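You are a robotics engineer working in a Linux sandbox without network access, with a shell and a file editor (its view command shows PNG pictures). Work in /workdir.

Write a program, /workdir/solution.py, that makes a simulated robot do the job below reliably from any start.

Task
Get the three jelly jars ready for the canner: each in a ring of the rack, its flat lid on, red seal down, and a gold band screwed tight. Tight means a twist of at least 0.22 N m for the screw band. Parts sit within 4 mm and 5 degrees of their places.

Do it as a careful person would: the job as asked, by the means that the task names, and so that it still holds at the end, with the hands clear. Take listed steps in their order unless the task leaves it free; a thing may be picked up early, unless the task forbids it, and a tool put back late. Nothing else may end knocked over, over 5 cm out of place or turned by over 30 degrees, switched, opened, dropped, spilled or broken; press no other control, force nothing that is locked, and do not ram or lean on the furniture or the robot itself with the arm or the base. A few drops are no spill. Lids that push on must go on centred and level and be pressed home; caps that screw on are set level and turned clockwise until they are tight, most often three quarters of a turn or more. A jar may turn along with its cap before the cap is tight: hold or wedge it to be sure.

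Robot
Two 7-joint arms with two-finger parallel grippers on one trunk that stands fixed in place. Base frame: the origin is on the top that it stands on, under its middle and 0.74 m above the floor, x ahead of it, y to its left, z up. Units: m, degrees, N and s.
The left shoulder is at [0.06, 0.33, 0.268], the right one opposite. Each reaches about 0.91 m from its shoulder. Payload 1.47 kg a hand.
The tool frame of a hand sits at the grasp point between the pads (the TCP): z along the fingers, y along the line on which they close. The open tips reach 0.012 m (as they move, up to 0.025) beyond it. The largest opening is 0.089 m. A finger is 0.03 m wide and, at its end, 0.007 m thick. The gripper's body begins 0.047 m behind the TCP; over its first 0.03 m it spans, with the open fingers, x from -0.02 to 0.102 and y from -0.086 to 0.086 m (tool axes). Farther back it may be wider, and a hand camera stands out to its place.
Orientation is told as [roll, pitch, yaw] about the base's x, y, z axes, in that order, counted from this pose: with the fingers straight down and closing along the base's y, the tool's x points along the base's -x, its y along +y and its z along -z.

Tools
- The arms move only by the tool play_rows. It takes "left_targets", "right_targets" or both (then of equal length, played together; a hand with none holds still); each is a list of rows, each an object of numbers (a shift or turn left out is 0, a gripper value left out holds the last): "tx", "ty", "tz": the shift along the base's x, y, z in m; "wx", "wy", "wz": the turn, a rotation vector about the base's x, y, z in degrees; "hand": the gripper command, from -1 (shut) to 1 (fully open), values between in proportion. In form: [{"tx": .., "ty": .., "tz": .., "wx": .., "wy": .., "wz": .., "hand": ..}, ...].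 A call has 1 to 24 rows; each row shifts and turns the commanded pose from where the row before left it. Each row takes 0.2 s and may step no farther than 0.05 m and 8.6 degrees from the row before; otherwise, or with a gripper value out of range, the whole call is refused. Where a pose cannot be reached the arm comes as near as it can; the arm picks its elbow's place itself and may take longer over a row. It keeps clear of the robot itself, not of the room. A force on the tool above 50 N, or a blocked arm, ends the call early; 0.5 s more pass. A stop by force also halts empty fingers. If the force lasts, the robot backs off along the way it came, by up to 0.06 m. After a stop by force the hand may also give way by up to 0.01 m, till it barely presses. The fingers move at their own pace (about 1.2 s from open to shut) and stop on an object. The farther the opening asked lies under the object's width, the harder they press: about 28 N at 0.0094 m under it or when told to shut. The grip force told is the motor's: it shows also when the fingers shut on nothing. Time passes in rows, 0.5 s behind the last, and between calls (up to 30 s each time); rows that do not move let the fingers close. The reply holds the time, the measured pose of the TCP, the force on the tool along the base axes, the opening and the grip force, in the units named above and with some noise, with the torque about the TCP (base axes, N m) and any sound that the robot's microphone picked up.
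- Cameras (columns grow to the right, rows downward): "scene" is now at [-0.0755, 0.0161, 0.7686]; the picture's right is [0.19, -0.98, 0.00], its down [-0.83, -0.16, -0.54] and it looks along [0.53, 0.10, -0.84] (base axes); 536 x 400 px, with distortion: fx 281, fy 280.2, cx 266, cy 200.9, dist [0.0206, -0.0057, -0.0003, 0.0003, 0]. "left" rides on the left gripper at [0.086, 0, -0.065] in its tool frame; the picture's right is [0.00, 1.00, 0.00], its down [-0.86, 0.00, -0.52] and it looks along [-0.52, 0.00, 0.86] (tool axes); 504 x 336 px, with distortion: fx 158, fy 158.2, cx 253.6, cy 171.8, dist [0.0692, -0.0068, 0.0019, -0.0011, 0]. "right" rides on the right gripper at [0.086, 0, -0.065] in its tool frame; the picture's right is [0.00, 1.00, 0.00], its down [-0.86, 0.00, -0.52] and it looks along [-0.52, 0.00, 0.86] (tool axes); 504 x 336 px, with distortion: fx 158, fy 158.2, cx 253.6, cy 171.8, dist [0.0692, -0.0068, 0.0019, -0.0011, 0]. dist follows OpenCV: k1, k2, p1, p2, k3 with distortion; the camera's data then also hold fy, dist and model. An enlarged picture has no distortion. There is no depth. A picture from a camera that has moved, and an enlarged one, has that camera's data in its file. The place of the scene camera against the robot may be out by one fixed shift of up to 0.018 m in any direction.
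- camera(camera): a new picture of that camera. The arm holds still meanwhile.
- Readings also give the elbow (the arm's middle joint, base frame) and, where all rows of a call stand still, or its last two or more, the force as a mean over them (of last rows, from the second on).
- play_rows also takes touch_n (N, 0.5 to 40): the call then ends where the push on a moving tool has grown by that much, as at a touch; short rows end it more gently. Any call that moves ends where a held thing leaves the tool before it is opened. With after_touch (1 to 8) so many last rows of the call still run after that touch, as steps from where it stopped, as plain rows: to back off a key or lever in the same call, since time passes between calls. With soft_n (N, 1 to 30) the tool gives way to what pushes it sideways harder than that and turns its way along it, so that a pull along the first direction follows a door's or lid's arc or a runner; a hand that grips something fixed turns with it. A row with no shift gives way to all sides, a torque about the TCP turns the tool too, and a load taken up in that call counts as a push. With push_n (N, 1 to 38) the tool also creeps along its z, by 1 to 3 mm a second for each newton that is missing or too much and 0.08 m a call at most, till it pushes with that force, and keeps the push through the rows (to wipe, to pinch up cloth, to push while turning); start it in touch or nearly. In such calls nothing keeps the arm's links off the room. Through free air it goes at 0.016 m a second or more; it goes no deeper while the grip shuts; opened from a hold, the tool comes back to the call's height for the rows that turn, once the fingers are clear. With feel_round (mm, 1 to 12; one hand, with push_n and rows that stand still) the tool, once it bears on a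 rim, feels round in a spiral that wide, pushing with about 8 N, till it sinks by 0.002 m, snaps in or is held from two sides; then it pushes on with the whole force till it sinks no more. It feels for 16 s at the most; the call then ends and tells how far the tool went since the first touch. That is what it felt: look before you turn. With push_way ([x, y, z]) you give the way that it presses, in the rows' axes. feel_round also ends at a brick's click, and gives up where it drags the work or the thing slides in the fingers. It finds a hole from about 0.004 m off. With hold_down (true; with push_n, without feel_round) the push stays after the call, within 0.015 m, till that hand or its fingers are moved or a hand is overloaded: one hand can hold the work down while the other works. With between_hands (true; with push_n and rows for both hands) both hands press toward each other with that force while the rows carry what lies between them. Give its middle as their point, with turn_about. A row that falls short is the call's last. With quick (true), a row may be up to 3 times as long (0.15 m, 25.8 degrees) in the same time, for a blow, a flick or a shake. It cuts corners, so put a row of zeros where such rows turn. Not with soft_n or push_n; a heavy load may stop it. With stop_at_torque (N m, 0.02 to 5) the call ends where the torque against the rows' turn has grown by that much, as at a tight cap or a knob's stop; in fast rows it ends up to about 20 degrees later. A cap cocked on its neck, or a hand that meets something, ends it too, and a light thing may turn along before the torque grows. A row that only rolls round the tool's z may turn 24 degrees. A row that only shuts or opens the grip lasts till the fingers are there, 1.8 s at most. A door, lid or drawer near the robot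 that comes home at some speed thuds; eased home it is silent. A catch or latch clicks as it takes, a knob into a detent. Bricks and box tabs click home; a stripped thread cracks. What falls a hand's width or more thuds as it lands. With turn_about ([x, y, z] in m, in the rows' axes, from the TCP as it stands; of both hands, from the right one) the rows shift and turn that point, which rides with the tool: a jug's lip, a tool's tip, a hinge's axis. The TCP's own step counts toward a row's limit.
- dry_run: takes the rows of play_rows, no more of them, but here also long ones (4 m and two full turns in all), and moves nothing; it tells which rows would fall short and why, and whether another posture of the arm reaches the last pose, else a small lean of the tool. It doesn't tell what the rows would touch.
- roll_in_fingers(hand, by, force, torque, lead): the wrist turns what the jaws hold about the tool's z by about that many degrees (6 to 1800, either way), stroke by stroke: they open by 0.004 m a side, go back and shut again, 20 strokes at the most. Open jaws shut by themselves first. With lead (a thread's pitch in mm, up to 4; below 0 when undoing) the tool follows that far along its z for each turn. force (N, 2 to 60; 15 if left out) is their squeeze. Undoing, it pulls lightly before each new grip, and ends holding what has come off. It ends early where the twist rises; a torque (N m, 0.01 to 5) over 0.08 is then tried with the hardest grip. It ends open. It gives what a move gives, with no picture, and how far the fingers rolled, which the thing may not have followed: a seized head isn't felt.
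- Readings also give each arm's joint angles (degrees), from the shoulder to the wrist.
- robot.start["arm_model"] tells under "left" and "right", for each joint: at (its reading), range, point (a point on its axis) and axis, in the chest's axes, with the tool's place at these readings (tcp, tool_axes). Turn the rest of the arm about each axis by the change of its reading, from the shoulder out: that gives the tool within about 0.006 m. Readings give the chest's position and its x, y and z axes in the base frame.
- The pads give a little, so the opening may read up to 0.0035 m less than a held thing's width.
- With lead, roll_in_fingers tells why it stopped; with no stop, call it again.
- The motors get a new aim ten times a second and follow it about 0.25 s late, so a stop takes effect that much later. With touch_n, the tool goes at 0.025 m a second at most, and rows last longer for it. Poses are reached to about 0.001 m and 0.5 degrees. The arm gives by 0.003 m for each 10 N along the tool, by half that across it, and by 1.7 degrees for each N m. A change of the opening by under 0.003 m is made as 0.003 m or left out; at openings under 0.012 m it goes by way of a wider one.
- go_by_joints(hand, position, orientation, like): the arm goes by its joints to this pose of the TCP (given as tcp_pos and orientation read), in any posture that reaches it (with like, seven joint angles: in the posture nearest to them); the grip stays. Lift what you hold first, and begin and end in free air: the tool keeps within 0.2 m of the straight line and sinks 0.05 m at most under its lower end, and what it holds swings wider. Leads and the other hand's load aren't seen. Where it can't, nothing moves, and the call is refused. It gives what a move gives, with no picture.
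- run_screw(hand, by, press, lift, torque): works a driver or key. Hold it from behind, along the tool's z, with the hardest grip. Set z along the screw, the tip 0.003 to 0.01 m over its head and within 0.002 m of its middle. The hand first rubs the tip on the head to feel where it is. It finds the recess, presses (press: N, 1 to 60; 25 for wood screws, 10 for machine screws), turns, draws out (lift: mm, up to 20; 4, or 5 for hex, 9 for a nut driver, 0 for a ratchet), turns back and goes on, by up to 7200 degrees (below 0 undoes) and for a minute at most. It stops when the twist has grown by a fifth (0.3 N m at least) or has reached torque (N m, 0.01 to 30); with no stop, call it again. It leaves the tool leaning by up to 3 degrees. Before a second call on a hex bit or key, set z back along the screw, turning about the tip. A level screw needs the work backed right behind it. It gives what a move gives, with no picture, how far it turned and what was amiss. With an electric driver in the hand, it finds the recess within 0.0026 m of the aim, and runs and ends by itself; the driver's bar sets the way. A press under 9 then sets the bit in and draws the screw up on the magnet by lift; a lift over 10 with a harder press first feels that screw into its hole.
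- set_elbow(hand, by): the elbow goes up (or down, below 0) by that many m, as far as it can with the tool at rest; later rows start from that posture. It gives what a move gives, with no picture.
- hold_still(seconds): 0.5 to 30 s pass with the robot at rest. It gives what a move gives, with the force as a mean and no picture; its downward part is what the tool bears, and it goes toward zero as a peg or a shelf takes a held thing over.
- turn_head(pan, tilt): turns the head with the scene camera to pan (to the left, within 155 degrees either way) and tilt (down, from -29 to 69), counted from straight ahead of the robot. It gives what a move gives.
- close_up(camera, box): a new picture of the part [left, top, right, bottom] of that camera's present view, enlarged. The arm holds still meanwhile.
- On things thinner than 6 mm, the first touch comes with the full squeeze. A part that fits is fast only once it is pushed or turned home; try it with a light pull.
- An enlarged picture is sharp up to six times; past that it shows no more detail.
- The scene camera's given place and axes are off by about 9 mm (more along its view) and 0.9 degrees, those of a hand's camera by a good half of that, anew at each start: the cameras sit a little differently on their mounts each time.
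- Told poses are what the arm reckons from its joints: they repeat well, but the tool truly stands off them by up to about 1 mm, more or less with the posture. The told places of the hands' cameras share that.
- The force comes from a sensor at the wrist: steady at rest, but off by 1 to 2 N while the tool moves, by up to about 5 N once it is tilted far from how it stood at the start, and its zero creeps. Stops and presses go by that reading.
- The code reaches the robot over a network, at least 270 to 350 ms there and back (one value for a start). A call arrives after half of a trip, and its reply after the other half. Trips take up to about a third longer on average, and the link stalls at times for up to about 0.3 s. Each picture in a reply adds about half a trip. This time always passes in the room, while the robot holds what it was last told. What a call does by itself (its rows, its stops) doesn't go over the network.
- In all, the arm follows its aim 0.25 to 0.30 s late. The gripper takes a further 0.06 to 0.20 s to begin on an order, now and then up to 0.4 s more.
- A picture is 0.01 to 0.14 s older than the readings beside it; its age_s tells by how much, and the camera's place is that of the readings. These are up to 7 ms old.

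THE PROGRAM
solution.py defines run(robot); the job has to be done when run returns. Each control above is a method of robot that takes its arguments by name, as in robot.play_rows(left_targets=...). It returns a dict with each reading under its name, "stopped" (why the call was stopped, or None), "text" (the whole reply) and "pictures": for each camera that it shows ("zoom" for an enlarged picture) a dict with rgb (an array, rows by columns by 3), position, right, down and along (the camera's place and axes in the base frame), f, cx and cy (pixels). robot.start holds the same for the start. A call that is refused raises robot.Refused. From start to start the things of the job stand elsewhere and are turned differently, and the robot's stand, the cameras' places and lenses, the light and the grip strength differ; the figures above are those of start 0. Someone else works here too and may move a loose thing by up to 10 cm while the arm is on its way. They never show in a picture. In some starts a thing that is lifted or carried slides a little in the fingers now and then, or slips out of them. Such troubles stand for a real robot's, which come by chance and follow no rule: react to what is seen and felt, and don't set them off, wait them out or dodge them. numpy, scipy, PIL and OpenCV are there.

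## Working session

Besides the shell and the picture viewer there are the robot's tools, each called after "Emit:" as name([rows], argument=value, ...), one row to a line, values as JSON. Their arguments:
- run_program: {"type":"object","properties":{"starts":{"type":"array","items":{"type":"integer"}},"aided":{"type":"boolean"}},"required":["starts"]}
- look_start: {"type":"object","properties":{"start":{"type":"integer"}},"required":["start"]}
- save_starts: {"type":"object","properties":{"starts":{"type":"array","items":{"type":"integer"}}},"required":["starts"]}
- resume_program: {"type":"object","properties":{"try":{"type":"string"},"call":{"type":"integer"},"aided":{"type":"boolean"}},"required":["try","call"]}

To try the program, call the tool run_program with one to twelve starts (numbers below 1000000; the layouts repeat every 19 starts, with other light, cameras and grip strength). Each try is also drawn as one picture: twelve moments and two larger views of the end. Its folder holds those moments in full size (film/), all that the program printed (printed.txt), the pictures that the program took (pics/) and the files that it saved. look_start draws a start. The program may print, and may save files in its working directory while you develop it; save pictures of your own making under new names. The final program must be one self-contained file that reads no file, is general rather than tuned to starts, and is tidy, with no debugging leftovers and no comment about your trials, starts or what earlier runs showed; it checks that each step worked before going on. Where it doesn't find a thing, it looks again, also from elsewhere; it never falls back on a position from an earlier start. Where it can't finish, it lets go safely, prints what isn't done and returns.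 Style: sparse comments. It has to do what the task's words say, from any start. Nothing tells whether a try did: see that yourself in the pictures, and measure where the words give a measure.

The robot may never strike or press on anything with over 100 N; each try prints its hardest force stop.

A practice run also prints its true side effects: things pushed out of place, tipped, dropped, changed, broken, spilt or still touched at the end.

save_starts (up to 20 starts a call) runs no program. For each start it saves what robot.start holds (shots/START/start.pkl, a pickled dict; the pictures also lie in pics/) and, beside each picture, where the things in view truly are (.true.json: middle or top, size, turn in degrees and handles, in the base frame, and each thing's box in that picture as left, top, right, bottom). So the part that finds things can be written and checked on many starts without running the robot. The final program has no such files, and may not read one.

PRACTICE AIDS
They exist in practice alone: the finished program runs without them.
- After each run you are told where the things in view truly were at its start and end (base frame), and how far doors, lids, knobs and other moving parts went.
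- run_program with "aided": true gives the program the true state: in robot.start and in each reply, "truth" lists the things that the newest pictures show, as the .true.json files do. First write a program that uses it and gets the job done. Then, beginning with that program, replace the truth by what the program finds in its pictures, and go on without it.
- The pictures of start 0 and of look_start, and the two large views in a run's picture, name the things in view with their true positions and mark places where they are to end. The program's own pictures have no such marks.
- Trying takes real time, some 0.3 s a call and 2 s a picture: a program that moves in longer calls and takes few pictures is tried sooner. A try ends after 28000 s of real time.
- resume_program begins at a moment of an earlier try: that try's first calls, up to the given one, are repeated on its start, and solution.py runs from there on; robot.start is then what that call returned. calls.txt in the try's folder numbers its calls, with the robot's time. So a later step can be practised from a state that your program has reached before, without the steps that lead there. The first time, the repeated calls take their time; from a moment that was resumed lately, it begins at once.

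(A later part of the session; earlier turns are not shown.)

```bash
cd /workdir && cat src/b_parts.py src/b_rack.py
```

```text
def redness(rgb):
    return np.clip((rgb[..., 0] - rgb[..., 1:].max(-1)) / (rgb.sum(-1) + 20) / 0.5, 0, 1)


def goldness(rgb):
    red, green, blue = np.moveaxis(rgb, -1, 0)
    yellow = np.clip((np.minimum(red, green) - blue) / (rgb.sum(-1) + 20) / 0.06 - 0.5, 0, 1)
    return yellow * np.clip((green - blue) / np.maximum(red - blue, 1) / 0.15 - 3.7, 0, 1)


def paleness(rgb):
    return np.clip(2 - np.ptp(rgb, axis=-1) / (rgb.sum(-1) + 20) / 0.06, 0, 1)


# Where on a circle an edge shows, as a range of the cosine between the wall's normal and the way to the camera.
ALL_ROUND, NEAR_SIDE, FAR_SIDE, FAR_END = (-1, 1), (0, 1), (-1, 0), (-1, -0.3)
SPOKES = np.array([heading(angle) for angle in range(0, 360, 5)])


@dataclass(eq=False)
class Kind:
    """A kind of part. Edges and faces are circles (radius, height over the foot); the faces show its tint."""
    name: str
    radius: float
    height: float
    edges: list
    faces: list = None
    tint: object = None
    least_match: float = 0.0
    least_tint: float = 0.0
    hold: float = 0.0
    approach: float = 0.0
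    squeeze: float = 0.0
    release: float = 0.0


JAR = Kind('jar', 0.029, 0.080, edges=[(0.0228, 0.0708, FAR_SIDE)],
           faces=[(0.010, 0.0708), (0.018, 0.0708)], tint=redness, least_match=0.73, least_tint=0.1,
           hold=0.056, approach=0.080, squeeze=0.0, release=0.075)
LID = Kind('lid', 0.0264, 0.004, edges=[(0.0264, 0.003, ALL_ROUND)],
           faces=[(0.010, 0.003), (0.024, 0.003)], tint=paleness, least_match=0.65, least_tint=0.8,
           hold=0.021, approach=0.070, squeeze=0.050, release=0.068)
BAND = Kind('band', 0.0292, 0.015,
            edges=[(0.0217, 0.015, ALL_ROUND), (0.0276, 0.015, FAR_END), (0.0292, 0.0013, NEAR_SIDE)],
            faces=[(0.0247, 0.015), (0.028, 0.011)], tint=goldness, least_match=0.6, least_tint=0.12,
            hold=0.0235, approach=0.076, squeeze=0.0, release=0.072)
PLATE = Kind('rack', PLATE_RADIUS, 0.036, edges=[(PLATE_RADIUS, 0.008, ALL_ROUND)],
             faces=[(0.085, 0.008)], tint=paleness, least_match=0.35, least_tint=0.4)
WIRE = Kind('ring', WIRE_RADIUS, 0.0, edges=[(WIRE_RADIUS + side, 0.0, ALL_ROUND) for side in (-0.0013, 0.0013)])


@dataclass
class Part:
    """A part's pose; match is the share of its outline that was found in the pictures."""
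    kind: Kind
    foot: np.ndarray
    lean: np.ndarray = field(default_factory=lambda: np.zeros(3))
    match: float = 0.0

    def above(self, height):
        return self.foot + height * turn(self.lean)[:, 2]

    def rings(self, circles):
        axes = turn(self.lean)
        return self.foot + np.vstack([radius * SPOKES + height * UP for radius, height, *_ in circles]) @ axes.T

    def outline(self, view):
        """Which points of the edges a camera can see, their pixels and the normals there."""
        axes, points = turn(self.lean), self.rings(self.kind.edges)
        spokes = np.tile(SPOKES @ axes.T, (len(self.kind.edges), 1))
        low, high = np.repeat([edge[2] for edge in self.kind.edges], len(SPOKES), axis=0).T
        facing = ((view.position - points) * spokes).sum(1) / norm(view.position - points, axis=1)
        seen = (low <= facing) & (facing <= high) & view.shows(points)
        pixels = view.project(points[seen])
        along = view.project(points[seen] + 1e-4 * np.cross(axes[:, 2], spokes[seen])) - pixels
        return seen, pixels, along[:, ::-1] * [1, -1] / norm(along, axis=1, keepdims=True)

    def is_in(self, *views):
        """Whether the outline fits well and some picture shows the right colour; glare may spoil the others."""
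        tint = max(self.kind.tint(view.sample(self.rings(self.kind.faces)[None])).mean() for view in views)
        return self.match > self.kind.least_match and tint > self.kind.least_tint


def disc_of_shifts(reach, step, first=heading(0), second=heading(90)):
    count = round(reach / step)
    pairs = np.mgrid[-count:count + 1, -count:count + 1].reshape(2, -1).T
    return step * pairs[norm(pairs, axis=1) < count + 0.5] @ np.array([first, second])


def best_of(parts, count, spacing):
    kept = []
    for part in sorted(parts, key=lambda part: -part.match):
        if len(kept) < count and all(norm(part.foot - other.foot) >= spacing for other in kept):
            kept.append(part)
    return kept


def search(view, guesses, shifts):
    """The shifted guesses whose outlines run best along the edges in a picture."""
    found = []
    for guess in guesses:
        seen, _, normals = guess.outline(view)
        if seen.sum() < 15:
            continue
        directions = pick(view.edge_directions, view.project(guess.rings(guess.kind.edges)[seen] + shifts[:, None]))
        score = (directions @ [1, -1j] * (normals @ [1, 1j]) ** 2).real.mean(1)
        for _ in range(2):
            best = score.argmax()
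            found.append(Part(guess.kind, guess.foot + shifts[best], guess.lean, score[best]))
            score[norm(shifts - shifts[best], axis=1) < 0.002] = -1
    return best_of(found, 2 + len(guesses) // 2, 0)


def refine(views, part, rise=0.0, tilt=0.0, shift=1.0):
    """Fits a part's outline to the edges nearby; rise, tilt and shift tell how far off it may be."""
    spread = np.maximum([shift, shift, rise, tilt, tilt], 1e-6)
    pivot = part.kind.edges[0][1]

    def moved(x):
        lean = part.lean + [x[3], x[4], 0]
        return Part(part.kind, part.above(pivot) + x[:3] - pivot * turn(lean)[:, 2], lean)

    def gaps(x):
        points = moved(x).rings(part.kind.edges)
        return np.concatenate([((view.project(points[seen]) - pixels) * normals).sum(1)
                               for view, seen, pixels, normals, _ in marks])

    x = np.zeros(5)
    for reach in (0.002, 0.0015, 0.001, 0.0007):
        steps, marks = np.linspace(-reach, reach, 41), []
        for view in views:
            seen, pixels, normals = moved(x).outline(view)
            if seen.sum() < 15:
                return Part(part.kind, part.foot, part.lean)
            scale = view.focal[0] / ((part.above(pivot) - view.position) @ view.axes[2])
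            profile = pick(view.logarithm, pixels[:, None] + scale * steps[:, None] * normals[:, None])
            slope = norm(np.gradient(profile, steps, axis=1), axis=-1)
            best = (slope * np.exp(-(steps / reach) ** 2)).argmax(1)
            strength = np.minimum(slope[np.arange(len(best)), best] / 150, 1)
            marks.append((view, seen, pixels + scale * steps[best, None] * normals, normals / scale, strength))
        weights = np.concatenate([mark[4] for mark in marks])
        for _ in range(3):
            gap = gaps(x)
            slopes = np.array([(gaps(x + step) - gap) / step.sum() for step in np.diag([1e-5] * 3 + [0.02] * 2)]).T
            trusted = slopes.T * weights / (1 + (4 * gap / reach) ** 2) / 0.001 ** 2
            x -= np.linalg.solve(trusted @ slopes + np.diag(spread ** -2.0), trusted @ gap + x / spread ** 2)
    fitted = moved(x)
    fitted.match = np.mean(weights * np.exp(-(gaps(x) / 0.0003) ** 2))
    return fitted


def resting_poses(kind, point, levels):
    """A part lying flat at each level; a band may also lean on the board's edge."""
    poses = [Part(kind, at_height(point, z)) for z in levels]
    if kind is BAND:
        poses += [Part(kind, at_height(point, 0.008), 17 * heading(way)) for way in range(0, 360, 90)]
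    return poses


def scan(view, kind):
    """The parts of a kind in a picture of the table: blobs of their colour that also have their outline."""
    step, level = 0.002, PEG_TOP if kind is LID else BOARD_TOP
    grid = plane_grid(*WORK_AREA, level + kind.edges[0][1], step)
    colours = view.sample(grid)
    weight = kind.tint(colours) ** 2 * view.shows(grid) * (1 if kind is BAND else colours.max(-1))
    reach = round(1.4 * kind.radius / step)
    distance = step * np.hypot(*np.mgrid[-reach:reach + 1, -reach:reach + 1])
    inside, around = distance < kind.radius, (distance >= kind.radius) & (distance < 1.4 * kind.radius)
    blobs = cv2.filter2D(weight, -1, inside / inside.sum() - around / around.sum())
    peaks = (blobs == cv2.dilate(blobs, np.ones((15, 15)))) & (blobs > 0.03 * weight.max())
    found = []
    for peak in grid[peaks][np.argsort(-blobs[peaks])[:12]]:
        found += search(view, resting_poses(kind, peak, [level]), disc_of_shifts(0.02, 0.0015))
    return [part for part in found if view.shows(part.rings(kind.edges)).all() and part.is_in(view)]
@dataclass
class Rack:
    centre: np.ndarray
    angle: float

    def holes(self):
        rings = [0.018 * k * heading(self.angle + 30 + 60 * j / k) for k in range(1, 5) for j in range(6 * k)]
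        return self.centre + np.array(rings)

    def seat(self, number):
        return self.centre + SEAT_OFFSET * heading(self.angle + 120 * number)


def dark_spots(view, centre, reach):
    """Where holes of the rack's size lie on the plane of its plate."""
    step = 0.0004
    grid = plane_grid(centre - reach, centre + reach, PLATE_TOP, step)
    grey = cv2.GaussianBlur(view.sample(grid).mean(-1), (0, 0), 0.8)
    around = cv2.morphologyEx(grey, cv2.MORPH_CLOSE, cv2.getStructuringElement(cv2.MORPH_ELLIPSE, (27, 27)))
    dark = (grey < 0.68 * around) & view.shows(grid)
    spots = []
    for contour in cv2.findContours(dark.astype(np.uint8), cv2.RETR_LIST, cv2.CHAIN_APPROX_NONE)[0]:
        m = cv2.moments(contour)
        if 13e-6 < m['m00'] * step ** 2 < 60e-6:
            spread = np.linalg.eigvalsh([[m['mu20'], m['mu11']], [m['mu11'], m['mu02']]]) / m['m00']
            if spread[0] > 0.75 * spread[1] and m['m00'] > 0.97 * 4 * np.pi * np.sqrt(spread.prod()):
                spots.append(grid[0, 0] + step * np.array([m['m01'], m['m10'], 0]) / m['m00'])
    return np.reshape(spots, (-1, 3))


def match_holes(view, guess, reach=0.03):
    """The rack whose holes fit a picture, with the numbers and pixels of the holes that were seen."""
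    spots = dark_spots(view, guess.centre, PLATE_RADIUS + reach)
    votes = []
    for angle in guess.angle + np.arange(-30, 30, 2):
        shifts = (spots[:, None] - Rack(guess.centre, angle).holes()).reshape(-1, 3)
        shifts = shifts[norm(shifts, axis=1) < reach]
        if len(shifts):
            counts = cKDTree(shifts).query_ball_point(shifts, 0.002, return_length=True)
            votes.append((counts.max(), Rack(guess.centre + shifts[counts.argmax()], angle)))
    if not votes:
        raise Trouble('the rack is not in view')
    rack, scale = max(votes, key=lambda vote: vote[0])[1], 1.0
    for limit in (0.003, 0.0025, 0.0015):
        model = rack.holes() - rack.centre
        gaps, numbers = cKDTree(rack.centre + scale * model).query(spots)
        near = gaps < limit
        if near.sum() < max(12, 0.5 * len(spots)):
            raise Trouble('the rack is not in view')
        factor, shift = np.polyfit(model[numbers[near]] @ [1, 1j, 0], spots[near] @ [1, 1j, 0], 1)
        rack, scale = Rack(np.array([shift.real, shift.imag, PLATE_TOP]), rack.angle + np.angle(factor, True)), abs(factor)
    return rack, numbers[near], view.project(spots[near])


def fit_camera(views, guess, rack_known=False):
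    """The error of a camera's mount and the place of the rack, from pictures of the rack."""
    matches = [match_holes(view, guess) for view in views]

    def rack_of(x):
        return guess if rack_known else Rack(guess.centre + [x[6], x[7], 0], guess.angle + np.degrees(x[8]))

    def miss(x):
        holes = rack_of(x).holes()
        gaps = [View(view.picture, x[:6]).on_plane(pixels, PLATE_TOP) - holes[numbers]
                for view, (_, numbers, pixels) in zip(views, matches)]
        return np.r_[np.vstack(gaps)[:, :2].ravel() / 0.0003, x[:6] / 0.01, x[6:]]

    fit = least_squares(miss, np.zeros(9), loss='soft_l1', x_scale=0.01)
    if np.median(abs(fit.fun)) > 2:
        raise Trouble('the pictures of the rack do not agree')
    return fit.x[:6], rack_of(fit.x)


def face_the_rings(view, rack):
    """The holes repeat every 60 degrees; this picks the turn at which the seats lie in the wire rings."""
    def rings_seen(option):
        rings = [Part(WIRE, at_height(option.seat(number), WIRE_TOP - 0.0015)) for number in range(3)]
        return sum(search(view, [ring], disc_of_shifts(0.003, 0.001))[0].match for ring in rings)
    return max((rack, Rack(rack.centre, rack.angle + 60)), key=rings_seen)


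@dataclass
class Board:
    centre: np.ndarray
    sides: np.ndarray
    half: np.ndarray

    def outside(self, points):
        """How far points lie beyond the board's edge; negative on the board."""
        return (abs((points[..., :2] - self.centre) @ self.sides.T) - self.half).max(-1)


def find_board(view, rack):
    """The slate round the rack, with its frame."""
    step, frame = 0.002, 0.008
    grid = plane_grid(*WORK_AREA, BOARD_TOP, step)
    colours = cv2.GaussianBlur(view.sample(grid), (0, 0), 0.7) + 1
    round_rack = abs(norm(grid - rack.centre, axis=-1) - PLATE_RADIUS - 0.018) < 0.008
    ratio = colours / np.median(colours[round_rack], axis=0)
    slate = (np.ptp(ratio, axis=-1) < 0.22 * ratio.mean(-1)) & (ratio.mean(-1) > 0.55) & (ratio.mean(-1) < 1.45)
    slate = cv2.morphologyEx(slate.astype(np.uint8), cv2.MORPH_OPEN, np.ones((7, 7)))
    labels = cv2.connectedComponents(slate)[1]
    kept = np.flatnonzero(np.bincount(labels[round_rack])[1:] > 20) + 1
    if not len(kept):
        raise Trouble('the board is not in view')
    centre, size, angle = cv2.minAreaRect(grid[np.isin(labels, kept)][:, :2].astype(np.float32))
    return Board(np.array(centre), np.array([heading(angle)[:2], heading(angle + 90)[:2]]), np.array(size) / 2 + frame)
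```

```bash
cd /workdir && cat src/d_job.py src/z_dbg.py
```

```text
CRUISE = 0.16
LID_FOOT, LOOSE_BAND_FOOT, SEATED_BAND_FOOT = JAR_TOP - 0.002, JAR_TOP - 0.0065, JAR_TOP - 0.0115
FOOT_IN_RACK = {JAR: PLATE_TOP, LID: LID_FOOT, BAND: LOOSE_BAND_FOOT}
STACK = [None, JAR, LID, BAND]
TIGHT = 0.32
MOST_FAILURES = 6


def below(kind):
    return STACK[STACK.index(kind) - 1]


def hand_outline(opening):
    """Points on the fingers, the gripper's body and its camera, in the tool frame."""
    tip, half = tip_reach(opening), opening / 2
    finger = [(x, y, z) for x in (-0.015, 0, 0.015)
              for y, z in ((half, tip), (half + 0.007, tip), (half + 0.014, tip - 0.012), (half + 0.016, -0.02))]
    side = finger + [(0, 0.08, -0.04), (-0.03, 0.052, -0.045), (0.03, 0.052, -0.045),
                     (0.075, 0.015, -0.06), (0.11, 0.015, -0.06), (-0.058, 0.018, -0.075)]
    return np.vstack([side, np.multiply(side, (1, -1, 1))])


def off_path(point, start, end):
    way = (end - start)[:2]
    return apart(point, start + np.clip((point - start)[:2] @ way / (way @ way + 1e-12), 0, 1) * (end - start))


@dataclass
class Seat:
    """A ring of the rack with what is known of the jar in it."""
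    number: int
    done: Kind = None
    jar_offset: np.ndarray = field(default_factory=lambda: np.zeros(3))
    lid_offset: np.ndarray = field(default_factory=lambda: np.zeros(3))
    tight: bool = False
    failures: int = 0

    def has(self, kind):
        return STACK.index(self.done) >= STACK.index(kind)


class Job:
    def __init__(self, robot):
        self.robot = robot
        self.arms = self.left, self.right = Arm(robot, 'left'), Arm(robot, 'right')
        self.scene_error = np.zeros(6)
        self.rack = self.board = None
        self.seats = [Seat(number) for number in range(3)]
        self.seat = self.seats[0]
        self.loose, self.pegs, self.missed = [], [], []
        self.retries = 0

    # Looking

    def scene(self, centre, radius):
        box = View(self.robot.start['pictures']['scene'], self.scene_error).box_round(centre, radius)
        return View(self.robot.close_up(camera='scene', box=box)['pictures']['zoom'], self.scene_error)

    def park(self, *arms):
        for arm in sorted(arms or self.arms, key=lambda arm: -arm.pose.p[2]):
            aside = Pose(np.array([0.38, 0.40 * arm.side, 0.26]), 90 * arm.side)
            if norm(arm.pose.p - aside.p) > 0.01:
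                arm.swing(aside)

    def find_rack(self):
        self.park()
        middle = at_height(np.mean(WORK_AREA, axis=0), BOARD_TOP)
        for shift in (0, 0.2, -0.2):
            for plate in best_of(scan(self.scene(middle + shift * heading(90), 0.24), PLATE), 3, 0.02):
                view = self.scene(plate.foot, 0.12)
                guess = Rack(at_height(plate.foot, PLATE_TOP), self.rack.angle if self.rack else 0)
                with suppress(Trouble):
                    rack = match_holes(view, guess)[0]
                    if not any(seat.done for seat in self.seats):
                        rack = face_the_rings(view, rack)
                    self.rack = Rack(rack.centre, guess.angle + wrap(rack.angle - guess.angle, 120))
                    return
        raise Trouble('the rack is not in view')

    def get_bearings(self):
        """Finds the rack and the board, and trues up all three cameras on the rack's holes."""
        self.find_rack()
        for arm in self.arms:
            views = []
            for yaw, ahead, aside in ((50, 0.02, 0.03), (120, 0.0, -0.03), (190, 0.045, -0.02), (260, 0.03, 0.02)):
                yaw *= arm.side
                place = self.rack.centre + ahead * heading(yaw) + aside * arm.side * heading(yaw + 90)
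                arm.swing(Pose(at_height(place, 0.19), yaw))
                views.append(arm.look(self.rack.centre, 0.125))
            arm.camera_error, self.rack = fit_camera(views, self.rack)
            self.park()
        self.scene_error = fit_camera([self.scene(self.rack.centre, 0.12)], self.rack, rack_known=True)[0]
        self.board = find_board(self.scene(at_height(np.mean(WORK_AREA, axis=0), 0), 0.36), self.rack)

    def place_of(self, seat):
        return self.rack.seat(seat.number)

    def axis_of(self, seat):
        return self.place_of(seat) + seat.jar_offset

    def loose_parts(self, view):
        """The parts in a picture of the table, less those that belong to the jars in the rack."""
        def on_a_jar(part):
            pixel = view.project(part.above(part.kind.edges[0][1])[None])
            sighted = view.on_plane(pixel, JAR_TOP - 0.009 * (part.kind is JAR))[0]
            return any(seat.done and apart(sighted, self.place_of(seat)) < 0.02 for seat in self.seats)
        return [part for kind in STACK[1:] for part in scan(view, kind) if not on_a_jar(part)]

    def note_loose(self, parts):
        self.loose = [part for kind in STACK[1:] for part in best_of([p for p in parts if p.kind is kind], 3, 0.04)]
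        self.pegs = self.pegs or [part.foot for part in self.loose if part.kind is LID]

    def survey(self):
        self.park()
        (near, right), (far, left) = WORK_AREA
        centres = [np.array([(near + far) / 2, y, BOARD_TOP]) for y in np.linspace(right + 0.2, left - 0.2, 3)]
        self.note_loose([part for centre in centres for part in self.loose_parts(self.scene(centre, 0.22))])

    def look_around(self, kind):
        """Searches the table with the hands' cameras until a loose part of a kind turns up."""
        for ahead, aside, yaw in ((0.0, 0.0, 120), (0.1, 0.05, 180), (0.03, 0.25, 150), (-0.08, 0.1, 120)):
            for arm in self.arms:
                spot = self.rack.centre + [ahead, aside * arm.side, 0]
                arm.swing(arm.camera_over(spot, 0.24, yaw * arm.side).shifted(0.05 * heading(yaw * arm.side + 180)))
                self.note_loose(self.loose + self.loose_parts(arm.look(spot, 0.17)))
                self.park()
                if any(part.kind is kind for part in self.loose):
                    return

    def locate(self, view, guesses, reach, earlier=(), rise=0.003, tilt=3.0):
        """The best fit near some guesses, or None."""
        fits = [refine([*earlier, view], part, rise, 0 if part.kind is JAR else tilt)
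                for part in search(view, guesses, disc_of_shifts(reach, 0.001))]
        return max((fit for fit in fits if fit.is_in(view, *earlier)), key=lambda fit: fit.match, default=None)

    def inspect(self, arm, seat):
        """The topmost part at a seat, or None, as seen from straight above and at a slant."""
        for attempt in range(2):
            place = self.place_of(seat)
            way = bearing(self.rack.centre - place) + 60 * self.retries
            yaw = 155 * arm.side + wrap(way - 155 * arm.side, 180)
            arm.swing(arm.camera_over(place, 0.19, yaw).shifted(-0.015 * heading(yaw)))
            above = arm.look(at_height((3 * place + self.rack.centre) / 4, JAR_TOP), 0.065)
            with suppress(Trouble):
                self.rack = match_holes(above, self.rack, reach=0.012)[0]
                break
            if attempt == 0:
                self.find_rack()
        place = self.place_of(seat)
        tops = [self.locate(above, [Part(kind, at_height(place, z))], 0.012)
                for kind, z in ((BAND, SEATED_BAND_FOOT + 0.002), (LID, LID_FOOT), (JAR, PLATE_TOP))]
        top = next(filter(None, tops), None)
        if top is None:
            return None
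        arm.reach(Pose(at_height(place, CRUISE), yaw), within=0.005)
        return self.locate(arm.look(at_height(place, JAR_TOP), 0.05), [top], 0.003, [above], rise=0.01, tilt=10)

    def in_hand(self, arm, kind):
        """Where a part lies in the fingers. A band shows all of its pose; the others show how far they slid down."""
        axes = arm.pose.axes
        guess = Part(kind, arm.pose.p + kind.hold * axes[:, 2], arm.pose.lean)
        view = arm.look(guess.above(kind.edges[0][1]), 0.05)
        if kind is BAND:
            guesses = [Part(kind, guess.foot, guess.lean + tip * axes[:, 1]) for tip in (0, -12, 12)]
            shifts, freedom = disc_of_shifts(0.008, 0.0008, axes[:, 0], axes[:, 2]), dict(tilt=10)
        else:
            guesses, shifts, freedom = [guess], np.outer(np.arange(-0.003, 0.015, 0.0005), axes[:, 2]), dict(shift=0.0002)
        fits = [refine([view], part, rise=0.01, **freedom) for part in search(view, guesses, shifts)]
        return max((fit for fit in fits if fit.match > 0.55), key=lambda fit: fit.match, default=guess)

    # Planning

    def clearance(self, points, target):
        """How far points of a hand stay from everything but the thing at the target; height counts double."""
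        things = [(part.foot, part.kind.radius, part.foot[2] + part.kind.height) for part in self.loose]
        things += [(peg, 0.012, PEG_TOP) for peg in self.pegs]
        things += [(self.place_of(seat), WIRE_RADIUS, JAR_TOP + 0.01) for seat in self.seats if seat.done]
        things = [thing for thing in things if apart(thing[0], target) > 0.02]
        things += [(self.place_of(seat), WIRE_RADIUS + 0.004, WIRE_TOP) for seat in self.seats]
        if apart(target, self.rack.centre) > PLATE_RADIUS:
            things.append((self.rack.centre, PLATE_RADIUS, PLATE_TOP))
        gaps = [np.maximum(norm(points[:, :2] - centre[:2], axis=1) - radius, 2 * (points[:, 2] - top)).min()
                for centre, radius, top in things]
        if points[:, 2].min() < BOARD_TOP - 0.002:
            gaps.append(np.maximum(self.board.outside(points), 2 * (points[:, 2] - BOARD_TOP)).min())
        # The leaflet leans back from just behind the board's near edge.
        leaflet = self.board.centre[0] - abs(self.board.sides[:, 0]) @ self.board.half - 0.012
        return min(*gaps, (points[:, 0] - leaflet + 0.73 * points[:, 2]).min())

    def pose_for(self, arm, part, opening, like):
        """The upright pose that holds a part with the most room round the hand."""
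        place = part.above(part.kind.height / 2) + (part.kind.hold - part.kind.height / 2) * UP
        if part.kind is LID and abs(part.foot[2] - PEG_TOP) > 0.004:
            place[2] += 0.002
        yaws = np.arange(arm.yaw_range[0], arm.yaw_range[1] + 1, 5.0)
        if norm(part.lean) > 7:
            place[2] = max(place[2] - 0.003, BOARD_TOP + part.kind.hold)
            yaws = yaws[abs(wrap(yaws + 90 - bearing(part.lean), 180)) < 8]

        def room(pose):
            gap = self.clearance(place + hand_outline(opening) @ pose.axes.T, place)
            return min(gap, 0.025) - 2e-5 * abs(pose.yaw - like)

        for pose in sorted((Pose(place, yaw) for yaw in yaws), key=room, reverse=True)[:12]:
            if arm.posture(pose) is not None and arm.posture(pose.raised_to(0.19)) is not None:
                return pose
        raise Trouble(f'a {part.kind.name} is out of reach')

    def free_spot(self, near):
        """A place on the board with room for a part and the fingers."""
        grid = plane_grid(*WORK_AREA, BOARD_TOP, 0.01).reshape(-1, 3)
        things = [(part.foot, part.kind.radius) for part in self.loose] + [(peg, 0.012) for peg in self.pegs]
        gaps = [norm((grid - centre)[:, :2], axis=1) - radius for centre, radius in things + [(self.rack.centre, PLATE_RADIUS)]]
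        room = np.min([*gaps, 0.015 - self.board.outside(grid), grid[:, 0] - self.board.centre[0] + 0.14], axis=0)
        return grid[np.argmax(np.minimum(room, 0.06) - 0.05 * norm(grid - near, axis=1))]

    def arm_for(self, place):
        return self.left if place[1] > self.rack.centre[1] - 0.02 else self.right

    def in_the_way(self, start, end):
        jars = [part.foot for part in self.loose if part.kind is JAR] + [self.place_of(s) for s in self.seats if s.done]
        return any(apart(jar, start) > 0.02 and off_path(jar, start, end) < min(0.07, apart(jar, start) - 0.001) for jar in jars)

    def next_pair(self, kind, seats):
        """The seat to serve next and the loose part to take there. Jars go to the far rings first."""
        parts = [part for part in self.loose if part.kind is kind]
        if not parts:
            return seats[self.retries % len(seats)], None
        middle = np.mean([part.foot for part in parts], axis=0)
        seat = max(seats, key=lambda seat: apart(self.place_of(seat), middle)
                   + any(apart(self.place_of(seat), part.foot) < 0.03 for part in parts))
        place = self.place_of(seat)

        def cost(part):
            misses = sum(apart(part.foot, spot) < 0.02 for spot in self.missed)
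            return apart(part.foot, place) + (kind is JAR and self.in_the_way(part.foot, place)) + 2 * misses

        return seat, min(parts, key=cost)

    # Handling

    def fetch(self, arm, part, guesses):
        """Looks at a part from two heights and closes the fingers on it. Tells where it lay."""
        kind, views = part.kind, []
        grasp = self.pose_for(arm, part, kind.approach, (150, 230, 70)[self.retries % 3] * arm.side)
        self.loose = [other for other in self.loose if other is not part]
        arm.swing(grasp)
        for height, reach, freedom in ((CRUISE, 0.035, {}), (0, 0.004, dict(rise=0.01, tilt=20))):
            height = max(height, part.foot[2] + kind.height + 0.04)
            arm.reach(grasp.raised_to(height), opening=kind.approach, within=0.002)
            view = arm.look(part.above(kind.edges[0][1]), kind.radius + reach + 0.02)
            part = self.locate(view, guesses, reach, views, **freedom)
            if part is None:
                self.missed.append(guesses[0].foot)
                raise Trouble(f'a {kind.name} is no longer where it was seen')
            grasp, guesses, views = self.pose_for(arm, part, kind.approach, grasp.yaw), [part], [view]
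        if abs(grasp.yaw - arm.pose.yaw) > 2 or apart(grasp.p, arm.pose.p) > 0.001:
            arm.reach(grasp.raised_to(arm.pose.p[2]))
        if not arm.move(grasp, step=0.01, touch_n=4):
            if arm.pose.p[2] > grasp.p[2] + 0.003:
                raise Trouble(f'the fingers met something beside a {kind.name}')
            arm.reach(arm.pose.shifted(0.0015 * UP), within=0.002)
        arm.grip(kind.squeeze)
        if not arm.holds(kind):
            raise Trouble(f'the fingers missed a {kind.name}')
        arm.carrying = kind
        return part

    def carry(self, arm, kind, goal, over):
        """Takes the held part up to a height and over a goal, and tells where it is then."""
        pose = self.pose_for(arm, Part(kind, goal), kind.release, arm.pose.yaw)
        arm.travel(Pose(at_height(pose.p, over + kind.hold), pose.yaw), over + kind.hold, step=0.02)
        if not arm.holds(kind):
            raise Trouble(f'a {kind.name} slipped out of the fingers')
        return self.in_hand(arm, kind)

    @staticmethod
    def lower(arm, part, to):
        """Lowers the held part until it touches, a little past a height at most; tells how far above it that was."""
        hanging = arm.pose.p[2] - part.foot[2]
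        if arm.move(Pose(at_height(arm.pose.p, to + hanging - 0.008), arm.pose.yaw, arm.pose.lean),
                    step=0.003, touch_n=4 if part.kind is JAR else 2):
            raise Trouble(f'nothing took the weight of a {part.kind.name}')
        return arm.pose.p[2] - hanging - to

    @staticmethod
    def let_go(arm, kind):
        arm.grip(kind.release)
        arm.carrying = None
        arm.reach(arm.pose.raised_to(CRUISE), within=0.005)

    def set_down(self, arm, kind):
        """Puts the held part on a free place of the board."""
        spot = self.free_spot(arm.pose.p)
        crowded = self.in_the_way(arm.pose.p, spot) or apart(arm.pose.p, self.rack.centre) < PLATE_RADIUS + 0.03
        held = self.carry(arm, kind, spot, JAR_TOP + 0.014 if crowded else PEG_TOP + 0.025)
        self.lower(arm, held, BOARD_TOP)
        self.let_go(arm, kind)
        return Part(kind, spot)

    def deliver(self, arm, kind, goal):
        """Sets the held part in its place. It is let go only once it has sunk to where it belongs."""
        low_way = kind is JAR and not self.in_the_way(arm.pose.p, goal)
        held = self.carry(arm, kind, goal, WIRE_TOP + 0.019 if low_way else JAR_TOP + 0.014)
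        allowed = {JAR: 0.012, LID: 0.007, BAND: 0.004}[kind]
        for nudge in [np.zeros(3)] * 2 + [0.0015 * heading(angle) for angle in (0, 120, 240, 60, 180, 300)]:
            lean = arm.pose.lean - held.lean * (norm(held.lean) > 2)
            swung = turn(lean - arm.pose.lean) @ (held.foot - arm.pose.p)
            hover = Pose(at_height(goal + nudge - swung, arm.pose.p[2]), arm.pose.yaw, lean)
            if norm(hover.p - arm.pose.p) > 0.0008 or norm(lean - arm.pose.lean) > 1:
                arm.reach(hover)
            if self.lower(arm, Part(kind, arm.pose.p + swung), goal[2]) < allowed:
                return self.let_go(arm, kind)
            arm.reach(arm.pose.shifted(0.008 * UP), within=0.002)
            held = self.in_hand(arm, kind)
        raise Trouble(f'a {kind.name} does not go into its place')

    def recover(self):
        """Sets down whatever is still held and gets both hands clear."""
        for arm in self.arms:
            if arm.carrying and arm.holds(arm.carrying):
                with suppress(Trouble):
                    self.set_down(arm, arm.carrying)
            if arm.carrying and arm.pinching:
                lowest = Pose(at_height(arm.pose.p, BOARD_TOP + 0.012), arm.pose.yaw, arm.pose.lean)
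                arm.move(lowest, step=0.01, touch_n=3)
        for arm in sorted(self.arms, key=lambda arm: norm(arm.pose.lean)):
            arm.back_off()

    # The steps of the job

    def sits_right(self, seat, top):
        """Whether the topmost part at a seat is in its place; notes where the jar's axis is."""
        if top.kind is LID and seat.done is JAR:
            seat.lid_offset = at_height(top.foot - self.place_of(seat) - seat.jar_offset, 0)
        elif top.kind is not BAND or norm(top.lean) < 5:
            seat.jar_offset = at_height(top.foot - self.place_of(seat) - seat.lid_offset * (top.kind is LID), 0)
        if top.kind is JAR:
            return norm(seat.jar_offset) < 0.004 and abs(top.foot[2] - PLATE_TOP) < 0.005
        if top.kind is LID:
            return norm(seat.lid_offset) < 0.002 and norm(top.lean) < 3 and top.foot[2] < LID_FOOT + 0.002
        return norm(seat.jar_offset) < 0.005 and norm(top.lean) < 5 and top.foot[2] < LOOSE_BAND_FOOT + 0.003

    def check(self, arm, seat):
        """Looks at a seat, notes how far its jar has come and tells what is on top, in its place or not."""
        top = self.inspect(arm, seat)
        if top is None and seat.done:
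            raise Trouble('the top of a jar cannot be made out')
        if top:
            seat.done = top.kind if self.sits_right(seat, top) else below(top.kind)
        return top

    def serve(self, kind, seat, part):
        """Brings a loose part to a seat; one that lies askew there is taken up and set anew."""
        arm = self.arm_for(part.foot if part else self.place_of(seat))
        top = self.check(arm, seat)
        for _ in range(3):
            if seat.done is not below(kind):
                break
            if top and top.kind is kind:
                part = self.fetch(arm, top, [top])
            elif part is None:
                raise Trouble(f'no loose {kind.name} can be found')
            else:
                levels = [BOARD_TOP, 0] + [PEG_TOP] * (kind is LID)
                part = self.fetch(arm, part, resting_poses(kind, part.foot, levels))
            if kind is BAND and norm(part.lean) > 4:
                part = self.set_down(arm, kind)
                self.fetch(arm, part, [part])
            self.deliver(arm, kind, at_height(self.place_of(seat) if kind is JAR else self.axis_of(seat), FOOT_IN_RACK[kind]))
            top, part = self.check(arm, seat), None
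        if not seat.has(kind):
            raise Trouble(f'a {kind.name} is not in its place')
        if kind is BAND:
            self.run_down(arm, seat)

    def run_down(self, arm, seat):
        """Turns a band clockwise under a light push until it has sunk onto the lid."""
        low, high = arm.yaw_range
        for stroke in range(6):
            guess = Part(BAND, at_height(self.axis_of(seat), LOOSE_BAND_FOOT - 0.002))
            above = Pose(at_height(guess.foot, 0.15), high)
            arm.swing(above, over=0.165)
            arm.reach(above, opening=BAND.release, within=0.002)
            band = self.locate(arm.look(guess.above(BAND.height), 0.05), [guess], 0.005, rise=0.005)
            if band is None or norm(band.lean) > 5:
                raise Trouble('a band does not lie level on its jar')
            seat.jar_offset = at_height(band.foot - self.place_of(seat), 0)
            if stroke >= 2 and band.foot[2] < SEATED_BAND_FOOT + 0.0015:
                return
            grasp = Pose(band.foot + BAND.hold * UP, high)
            if not arm.move(grasp.raised_to(0.14), grasp, step=0.01, touch_n=4):
                raise Trouble('the fingers met something beside a band')
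            arm.grip(BAND.squeeze)
            for _ in range(3):
                arm.move(Pose(at_height(grasp.p, arm.pose.p[2]), arm.pose.yaw - (high - low) / 3), twist=15, push_n=7)
            self.let_go(arm, BAND)
        raise Trouble('a band does not run down its thread')

    def tighten(self, seat):
        """One hand holds the jar from its side while the other, leaning away from it, turns the band tight."""
        outward = bearing(self.place_of(seat) - self.rack.centre)
        holder, turner = self.arms if 5 < outward < 165 else self.arms[::-1]
        way = wrap(outward + np.clip(wrap(90 * holder.side - outward), -65, 65))
        self.park(turner)
        band = self.check(holder, seat)
        if seat.done is not BAND:
            raise Trouble('a band is not in its place')
        if band.foot[2] > SEATED_BAND_FOOT + 0.0015 or self.retries:
            self.run_down(holder, seat)
        axis, across = self.axis_of(seat), heading(way + 90)

        def leaning(tips, yaw, lean):
            pose = Pose(tips, yaw, lean * across)
            return pose.shifted(-tip_reach(2 * JAR.radius) * pose.axes[:, 2])

        def close_in(arm, pose, opening):
            arm.swing(pose.shifted(-0.055 * pose.axes[:, 2]))
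            arm.reach(pose.shifted(-0.05 * pose.axes[:, 2]), step=0.02, opening=opening)
            if not arm.move(pose, step=0.01, touch_n=4):
                raise Trouble('the fingers met something beside a jar')

        def twist():
            return turner.torque[2] + np.cross(turner.pose.p - axis, turner.force)[2]

        close_in(holder, leaning(at_height(axis, 0.063) - 0.003 * heading(way), way + 180 * holder.side, 55), 0.074)
        holder.grip(0)
        if not holder.holds(JAR):
            raise Trouble('the fingers missed a jar')
        first = leaning(at_height(axis, JAR_TOP - 0.007), way + 180 * holder.side + 360 * turner.side, -30).turned(10, axis)
        close_in(turner, first, 0.070)
        for _ in range(10):
            unloaded = twist()
            turner.grip(0)
            peak = 0
            while turner.holds(BAND) and turner.pose.yaw > first.yaw - 20 and peak < TIGHT:
                if not turner.move(turner.pose.turned(-1.5, axis)):
                    raise Trouble(f'the turning hand was stopped: {turner.stopped}')
                peak = max(peak, twist() - unloaded)
            turner.grip(0.070)
            seat.tight = peak > 0.85 * TIGHT
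            if seat.tight:
                break
            turner.reach(first, within=0.002)
        turner.back_off()
        holder.back_off()
        self.park()
        if not seat.tight:
            raise Trouble('a band does not get tight')

    def step(self, seats):
        """Does the next thing: all jars first, then all lids, then all bands, then the tightening."""
        self.seat = seats[0]
        for kind in STACK[1:]:
            lacking = [seat for seat in seats if not seat.has(kind)]
            if lacking:
                self.survey()
                if not any(part.kind is kind for part in self.loose):
                    self.look_around(kind)
                self.seat, part = self.next_pair(kind, lacking)
                return self.serve(kind, self.seat, part)
        self.tighten(self.seat)

    def work(self):
        self.get_bearings()
        while seats := [seat for seat in self.seats if not seat.tight and seat.failures < MOST_FAILURES]:
            try:
                self.step(seats)
                self.retries = 0
            except Trouble as trouble:
                print(f'Setback: {trouble}.')
                self.retries += 1
                self.seat.failures += 1
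                self.recover()
        self.park()


def run(robot):
    job = Job(robot)
    try:
        job.work()
    except Trouble as trouble:
        print('TROUBLE', trouble)
    print([(seat.done and seat.done.name, bool(seat.tight)) for seat in job.seats])
import pickle as _pickle, sys as _sys, traceback as _tb
def _fmt(v):
    if isinstance(v, Part): return f"<{v.kind.name} {(v.foot*1000).round(1).tolist()} lean{v.lean[:2].round(1).tolist()} m{v.match:.2f}>"
    if isinstance(v, Pose): return f"<pose {(v.p*1000).round(1).tolist()} yaw{v.yaw:.0f}>"
    if isinstance(v, (list, tuple)): return '[' + ' '.join(map(_fmt, v)) + ']'
    if isinstance(v, (Arm, Kind)): return v.name
    if isinstance(v, Seat): return f"seat{v.number}"
    if isinstance(v, np.ndarray): return str(v.round(4).tolist())
    if isinstance(v, float): return f"{v:.4f}"
    if isinstance(v, View): return 'view'
    return str(v)
class _Spy:
    def __init__(s, robot):
        s._r = robot; s.start = robot.start; s.Refused = robot.Refused; s.n = 0; s.log = []; s.truth = robot.start.get('truth', []); s.state = {}
        s.trace = open('trace.txt', 'w')
    def note(s, *a):
        print('   #', *a, file=s.trace, flush=True)
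    def __getattr__(s, name):
        f = getattr(s._r, name)
        def call(**kw):
            who = []; fr = _sys._getframe(1)
            while fr and fr.f_code.co_name != 'work':
                if not fr.f_code.co_name.startswith(('_w', '<')): who.append(fr.f_code.co_name)
                fr = fr.f_back
            r = f(**kw); s.n += 1
            s.truth = r.get('truth', s.truth)
            if 'left_tcp_pos' in r: s.state = {k: v for k, v in r.items() if k not in ('pictures', 'text', 'truth')}
            e = dict(n=s.n, name=name, who=who[:5], kw={k: v for k, v in kw.items() if 'targets' not in k}, state=s.state, truth=s.truth)
            for k, p in r.get('pictures', {}).items():
                e.setdefault('pics', {})[k] = {a: b for a, b in p.items() if a != 'rgb'}
            if 'camera' in kw and JOB: e['error'] = JOB[0].scene_error if kw['camera'] == 'scene' else getattr(JOB[0], kw['camera']).camera_error
            s.log.append(e)
            h = kw.get('hand') or ('left' if 'left_targets' in kw else 'right' if 'right_targets' in kw else None)
            line = f"{s.n} {name} {'<'.join(who[:4])} {e['kw'] if name not in ('go_by_joints', 'close_up') else ''}"
            if h:
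                extra = [l for l in r['text'].split('\n') if not l.startswith(('left_', 'right_', 'chest', 'head', 'clock', 'stopped')) and 'allow a turn' not in l]
                line += f" t{r['clock']} {h[0]} {r[h+'_tcp_pos']} {r[h+'_orientation']} F{r[h+'_force']} T{r[h+'_wrist_torque']} w{r[h+'_grip_width']} g{r[h+'_gripper_force']} q{[round(v) for v in r[h+'_joint angles']]} {(r['stopped'] or '')[:90]} {extra or ''}"
                near = [t for t in s.truth if t['name'] in ('jelly jar', 'flat lid', 'screw band') and apart(t['centre'], r[h+'_tcp_pos']) < 0.03]
                if near: line += '\n        ' + ' | '.join(f"{t['name'].split()[1]} {t['centre']} y{t['yaw']} t{t['tilt']}" for t in near)
            print(line, file=s.trace, flush=True)
            return r
        return call
JOB = []
def _watch(name, show=None):
    f = Job.__dict__[name]; static = isinstance(f, staticmethod); f = f.__func__ if static else f
    def _w(*a, **k):
        if not static and not JOB: JOB.append(a[0])
        try:
            r = f(*a, **k)
        except Trouble as e:
            SPY.note(name, 'TROUBLE', e); raise
        SPY.note(name, *[_fmt(v) for v in a[1 - static:] if isinstance(v, (Arm, Kind, Seat))], '->', _fmt(show(a[0]) if show else r))
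        return r
    setattr(Job, name, staticmethod(_w) if static else _w)
for _n in ('park', 'locate', 'inspect', 'in_hand', 'pose_for', 'lower', 'check', 'sits_right', 'next_pair', 'fetch', 'deliver', 'set_down', 'run_down', 'tighten', 'recover', 'serve'):
    _watch(_n)
_watch('note_loose', lambda j: j.loose)
_watch('get_bearings', lambda j: [j.rack.centre, j.rack.angle, j.board.centre, j.board.half, j.scene_error, j.left.camera_error, j.right.camera_error])
_run = run
def run(robot):
    global SPY
    SPY = _Spy(robot)
    try:
        _run(SPY)
    except Exception:
        _tb.print_exc(); print(_tb.format_exc()[-600:])
    finally:
        _pickle.dump(SPY.log, open('log.pkl', 'wb'))
```

Emit:
run_program(starts=[9,3,4,5], aided=true)

```text
start 9: the program ran to its end; ended at 853 s after 458 calls; force stops 0; side effects: none; picture: runs/018_start9/film.png
truly, at the start (base frame, m): jelly jar middle [0.301, -0.282, 0.052], turned 166.0 degrees; flat lid middle [0.485, 0.175, 0.03], turned 90.0 degrees; jelly jar middle [0.409, -0.284, 0.052], turned 76.0 degrees; flat lid middle [0.485, 0.243, 0.03], turned 90.0 degrees; jelly jar middle [0.514, -0.172, 0.052], turned -19.0 degrees; flat lid middle [0.485, 0.311, 0.03], turned 90.0 degrees; screw band middle [0.587, -0.073, 0.018], turned 109.0 degrees; screw band middle [0.363, 0.216, 0.02], turned -74.0 degrees; screw band middle [0.456, 0.397, 0.008], turned -90.0 degrees; parts board middle [0.43, 0.025, 0.014], turned 90.0 degrees; canning rack middle [0.4, 0.025, 0.03], turned 90.0 degrees; leaflet middle [0.163, 0.007, 0.133], turned 92.0 degrees
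truly, at the end (base frame, m): jelly jar middle [0.348, 0.023, 0.06], turned 163.0 degrees; flat lid middle [0.426, -0.023, 0.1], turned 28.0 degrees; jelly jar middle [0.426, -0.023, 0.06], turned 88.0 degrees; flat lid middle [0.348, 0.023, 0.1], turned 108.0 degrees; jelly jar middle [0.428, 0.068, 0.06], turned -87.0 degrees; flat lid middle [0.427, 0.068, 0.1], turned -38.0 degrees; screw band middle [0.426, -0.023, 0.096], turned -123.0 degrees; screw band middle [0.348, 0.023, 0.096], turned 150.0 degrees; screw band middle [0.428, 0.068, 0.096], turned 83.0 degrees; canning rack middle [0.4, 0.024, 0.03], turned 90.0 degrees
Setback: a jar is no longer where it was seen.
Setback: a jar is no longer where it was seen.
[('band', True), ('band', True), ('band', True)]

start 3: the program ran to its end; ended at 18 s after 12 calls; force stops 0; side effects: none; picture: runs/018_start3/film.png
truly, at the start (base frame, m): jelly jar middle [0.36, -0.135, 0.052], turned 78.0 degrees; flat lid middle [0.485, 0.175, 0.03], turned 90.0 degrees; jelly jar middle [0.291, -0.252, 0.052], turned 115.0 degrees; flat lid middle [0.485, 0.243, 0.03], turned 90.0 degrees; jelly jar middle [0.455, -0.231, 0.052], turned -51.0 degrees; flat lid middle [0.485, 0.311, 0.03], turned 90.0 degrees; screw band middle [0.585, 0.038, 0.018], turned 111.0 degrees; screw band middle [0.385, 0.243, 0.02], turned 90.0 degrees; screw band middle [0.396, 0.373, 0.015], turned 27.0 degrees; canning rack middle [0.4, 0.025, 0.03], turned 90.0 degrees; leaflet middle [0.159, 0.039, 0.133], turned 89.0 degrees; parts board middle [0.43, 0.025, 0.014], turned 90.0 degrees
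truly, at the end (base frame, m): jelly jar middle [0.36, -0.135, 0.052], turned 78.0 degrees; flat lid middle [0.485, 0.175, 0.03], turned 90.0 degrees; jelly jar middle [0.291, -0.252, 0.052], turned 115.0 degrees; flat lid middle [0.485, 0.243, 0.03], turned 90.0 degrees; jelly jar middle [0.455, -0.231, 0.052], turned -51.0 degrees; flat lid middle [0.485, 0.311, 0.03], turned 90.0 degrees; screw band middle [0.585, 0.038, 0.018], turned 111.0 degrees; screw band middle [0.385, 0.243, 0.02], turned 90.0 degrees; screw band middle [0.396, 0.373, 0.015], turned 27.0 degrees; canning rack middle [0.4, 0.025, 0.03], turned 90.0 degrees; parts board middle [0.43, 0.025, 0.014], turned 90.0 degrees; leaflet middle [0.159, 0.039, 0.133], turned 89.0 degrees
TROUBLE the rack is not in view
[(None, False), (None, False), (None, False)]

start 4: the program ran to its end; ended at 820 s after 442 calls; force stops 0; side effects: none; picture: runs/018_start4/film.png
truly, at the start (base frame, m): jelly jar middle [0.47, -0.255, 0.052], turned 9.0 degrees; flat lid middle [0.485, 0.175, 0.03], turned 90.0 degrees; jelly jar middle [0.38, -0.111, 0.052], turned -5.0 degrees; flat lid middle [0.485, 0.243, 0.03], turned 90.0 degrees; jelly jar middle [0.532, -0.121, 0.052], turned -108.0 degrees; flat lid middle [0.485, 0.311, 0.03], turned 90.0 degrees; screw band middle [0.569, 0.039, 0.02], turned -77.0 degrees; screw band middle [0.341, 0.267, 0.02], turned 46.0 degrees; screw band middle [0.342, 0.383, 0.014], turned 35.0 degrees; leaflet middle [0.162, 0.034, 0.133], turned 90.0 degrees; canning rack middle [0.4, 0.025, 0.03], turned 90.0 degrees; parts board middle [0.43, 0.025, 0.014], turned 90.0 degrees
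truly, at the end (base frame, m): jelly jar middle [0.426, -0.019, 0.06], turned -142.0 degrees; flat lid middle [0.426, -0.019, 0.1], turned 31.0 degrees; jelly jar middle [0.427, 0.072, 0.06], turned -74.0 degrees; flat lid middle [0.348, 0.027, 0.1], turned 93.0 degrees; jelly jar middle [0.347, 0.027, 0.06], turned -176.0 degrees; flat lid middle [0.427, 0.072, 0.1], turned -34.0 degrees; screw band middle [0.426, -0.019, 0.096], turned 66.0 degrees; screw band middle [0.347, 0.027, 0.096], turned -89.0 degrees; screw band middle [0.427, 0.072, 0.096], turned -47.0 degrees; canning rack middle [0.4, 0.025, 0.03], turned 90.0 degrees
Setback: the rack is not in view.
[('band', True), ('band', True), ('band', True)]

start 5: the program ran to its end; ended at 821 s after 444 calls; force stops 0; side effects: none; picture: runs/018_start5/film.png
truly, at the start (base frame, m): jelly jar middle [0.353, -0.124, 0.052], turned -65.0 degrees; flat lid middle [0.485, 0.175, 0.03], turned 90.0 degrees; jelly jar middle [0.312, -0.262, 0.052], turned 141.0 degrees; flat lid middle [0.485, 0.243, 0.03], turned 90.0 degrees; jelly jar middle [0.45, -0.218, 0.052], turned -169.0 degrees; flat lid middle [0.485, 0.311, 0.03], turned 90.0 degrees; screw band middle [0.585, 0.115, 0.018], turned 45.0 degrees; screw band middle [0.296, 0.296, 0.02], turned -75.0 degrees; screw band middle [0.396, 0.349, 0.02], turned -129.0 degrees; canning rack middle [0.4, 0.025, 0.03], turned 90.0 degrees; parts board middle [0.43, 0.025, 0.014], turned 90.0 degrees; leaflet middle [0.167, 0.019, 0.133], turned 91.0 degrees
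truly, at the end (base frame, m): jelly jar middle [0.43, 0.067, 0.06], turned -132.0 degrees; flat lid middle [0.428, -0.025, 0.1], turned 33.0 degrees; jelly jar middle [0.428, -0.025, 0.06], turned -6.0 degrees; flat lid middle [0.35, 0.021, 0.1], turned 95.0 degrees; jelly jar middle [0.349, 0.021, 0.06], turned 119.0 degrees; flat lid middle [0.43, 0.068, 0.1], turned -36.0 degrees; screw band middle [0.428, -0.025, 0.096], turned 116.0 degrees; screw band middle [0.349, 0.021, 0.096], turned 123.0 degrees; screw band middle [0.43, 0.067, 0.096], turned -14.0 degrees; canning rack middle [0.402, 0.022, 0.03], turned 90.0 degrees
[('band', True), ('band', True), ('band', True)]
```

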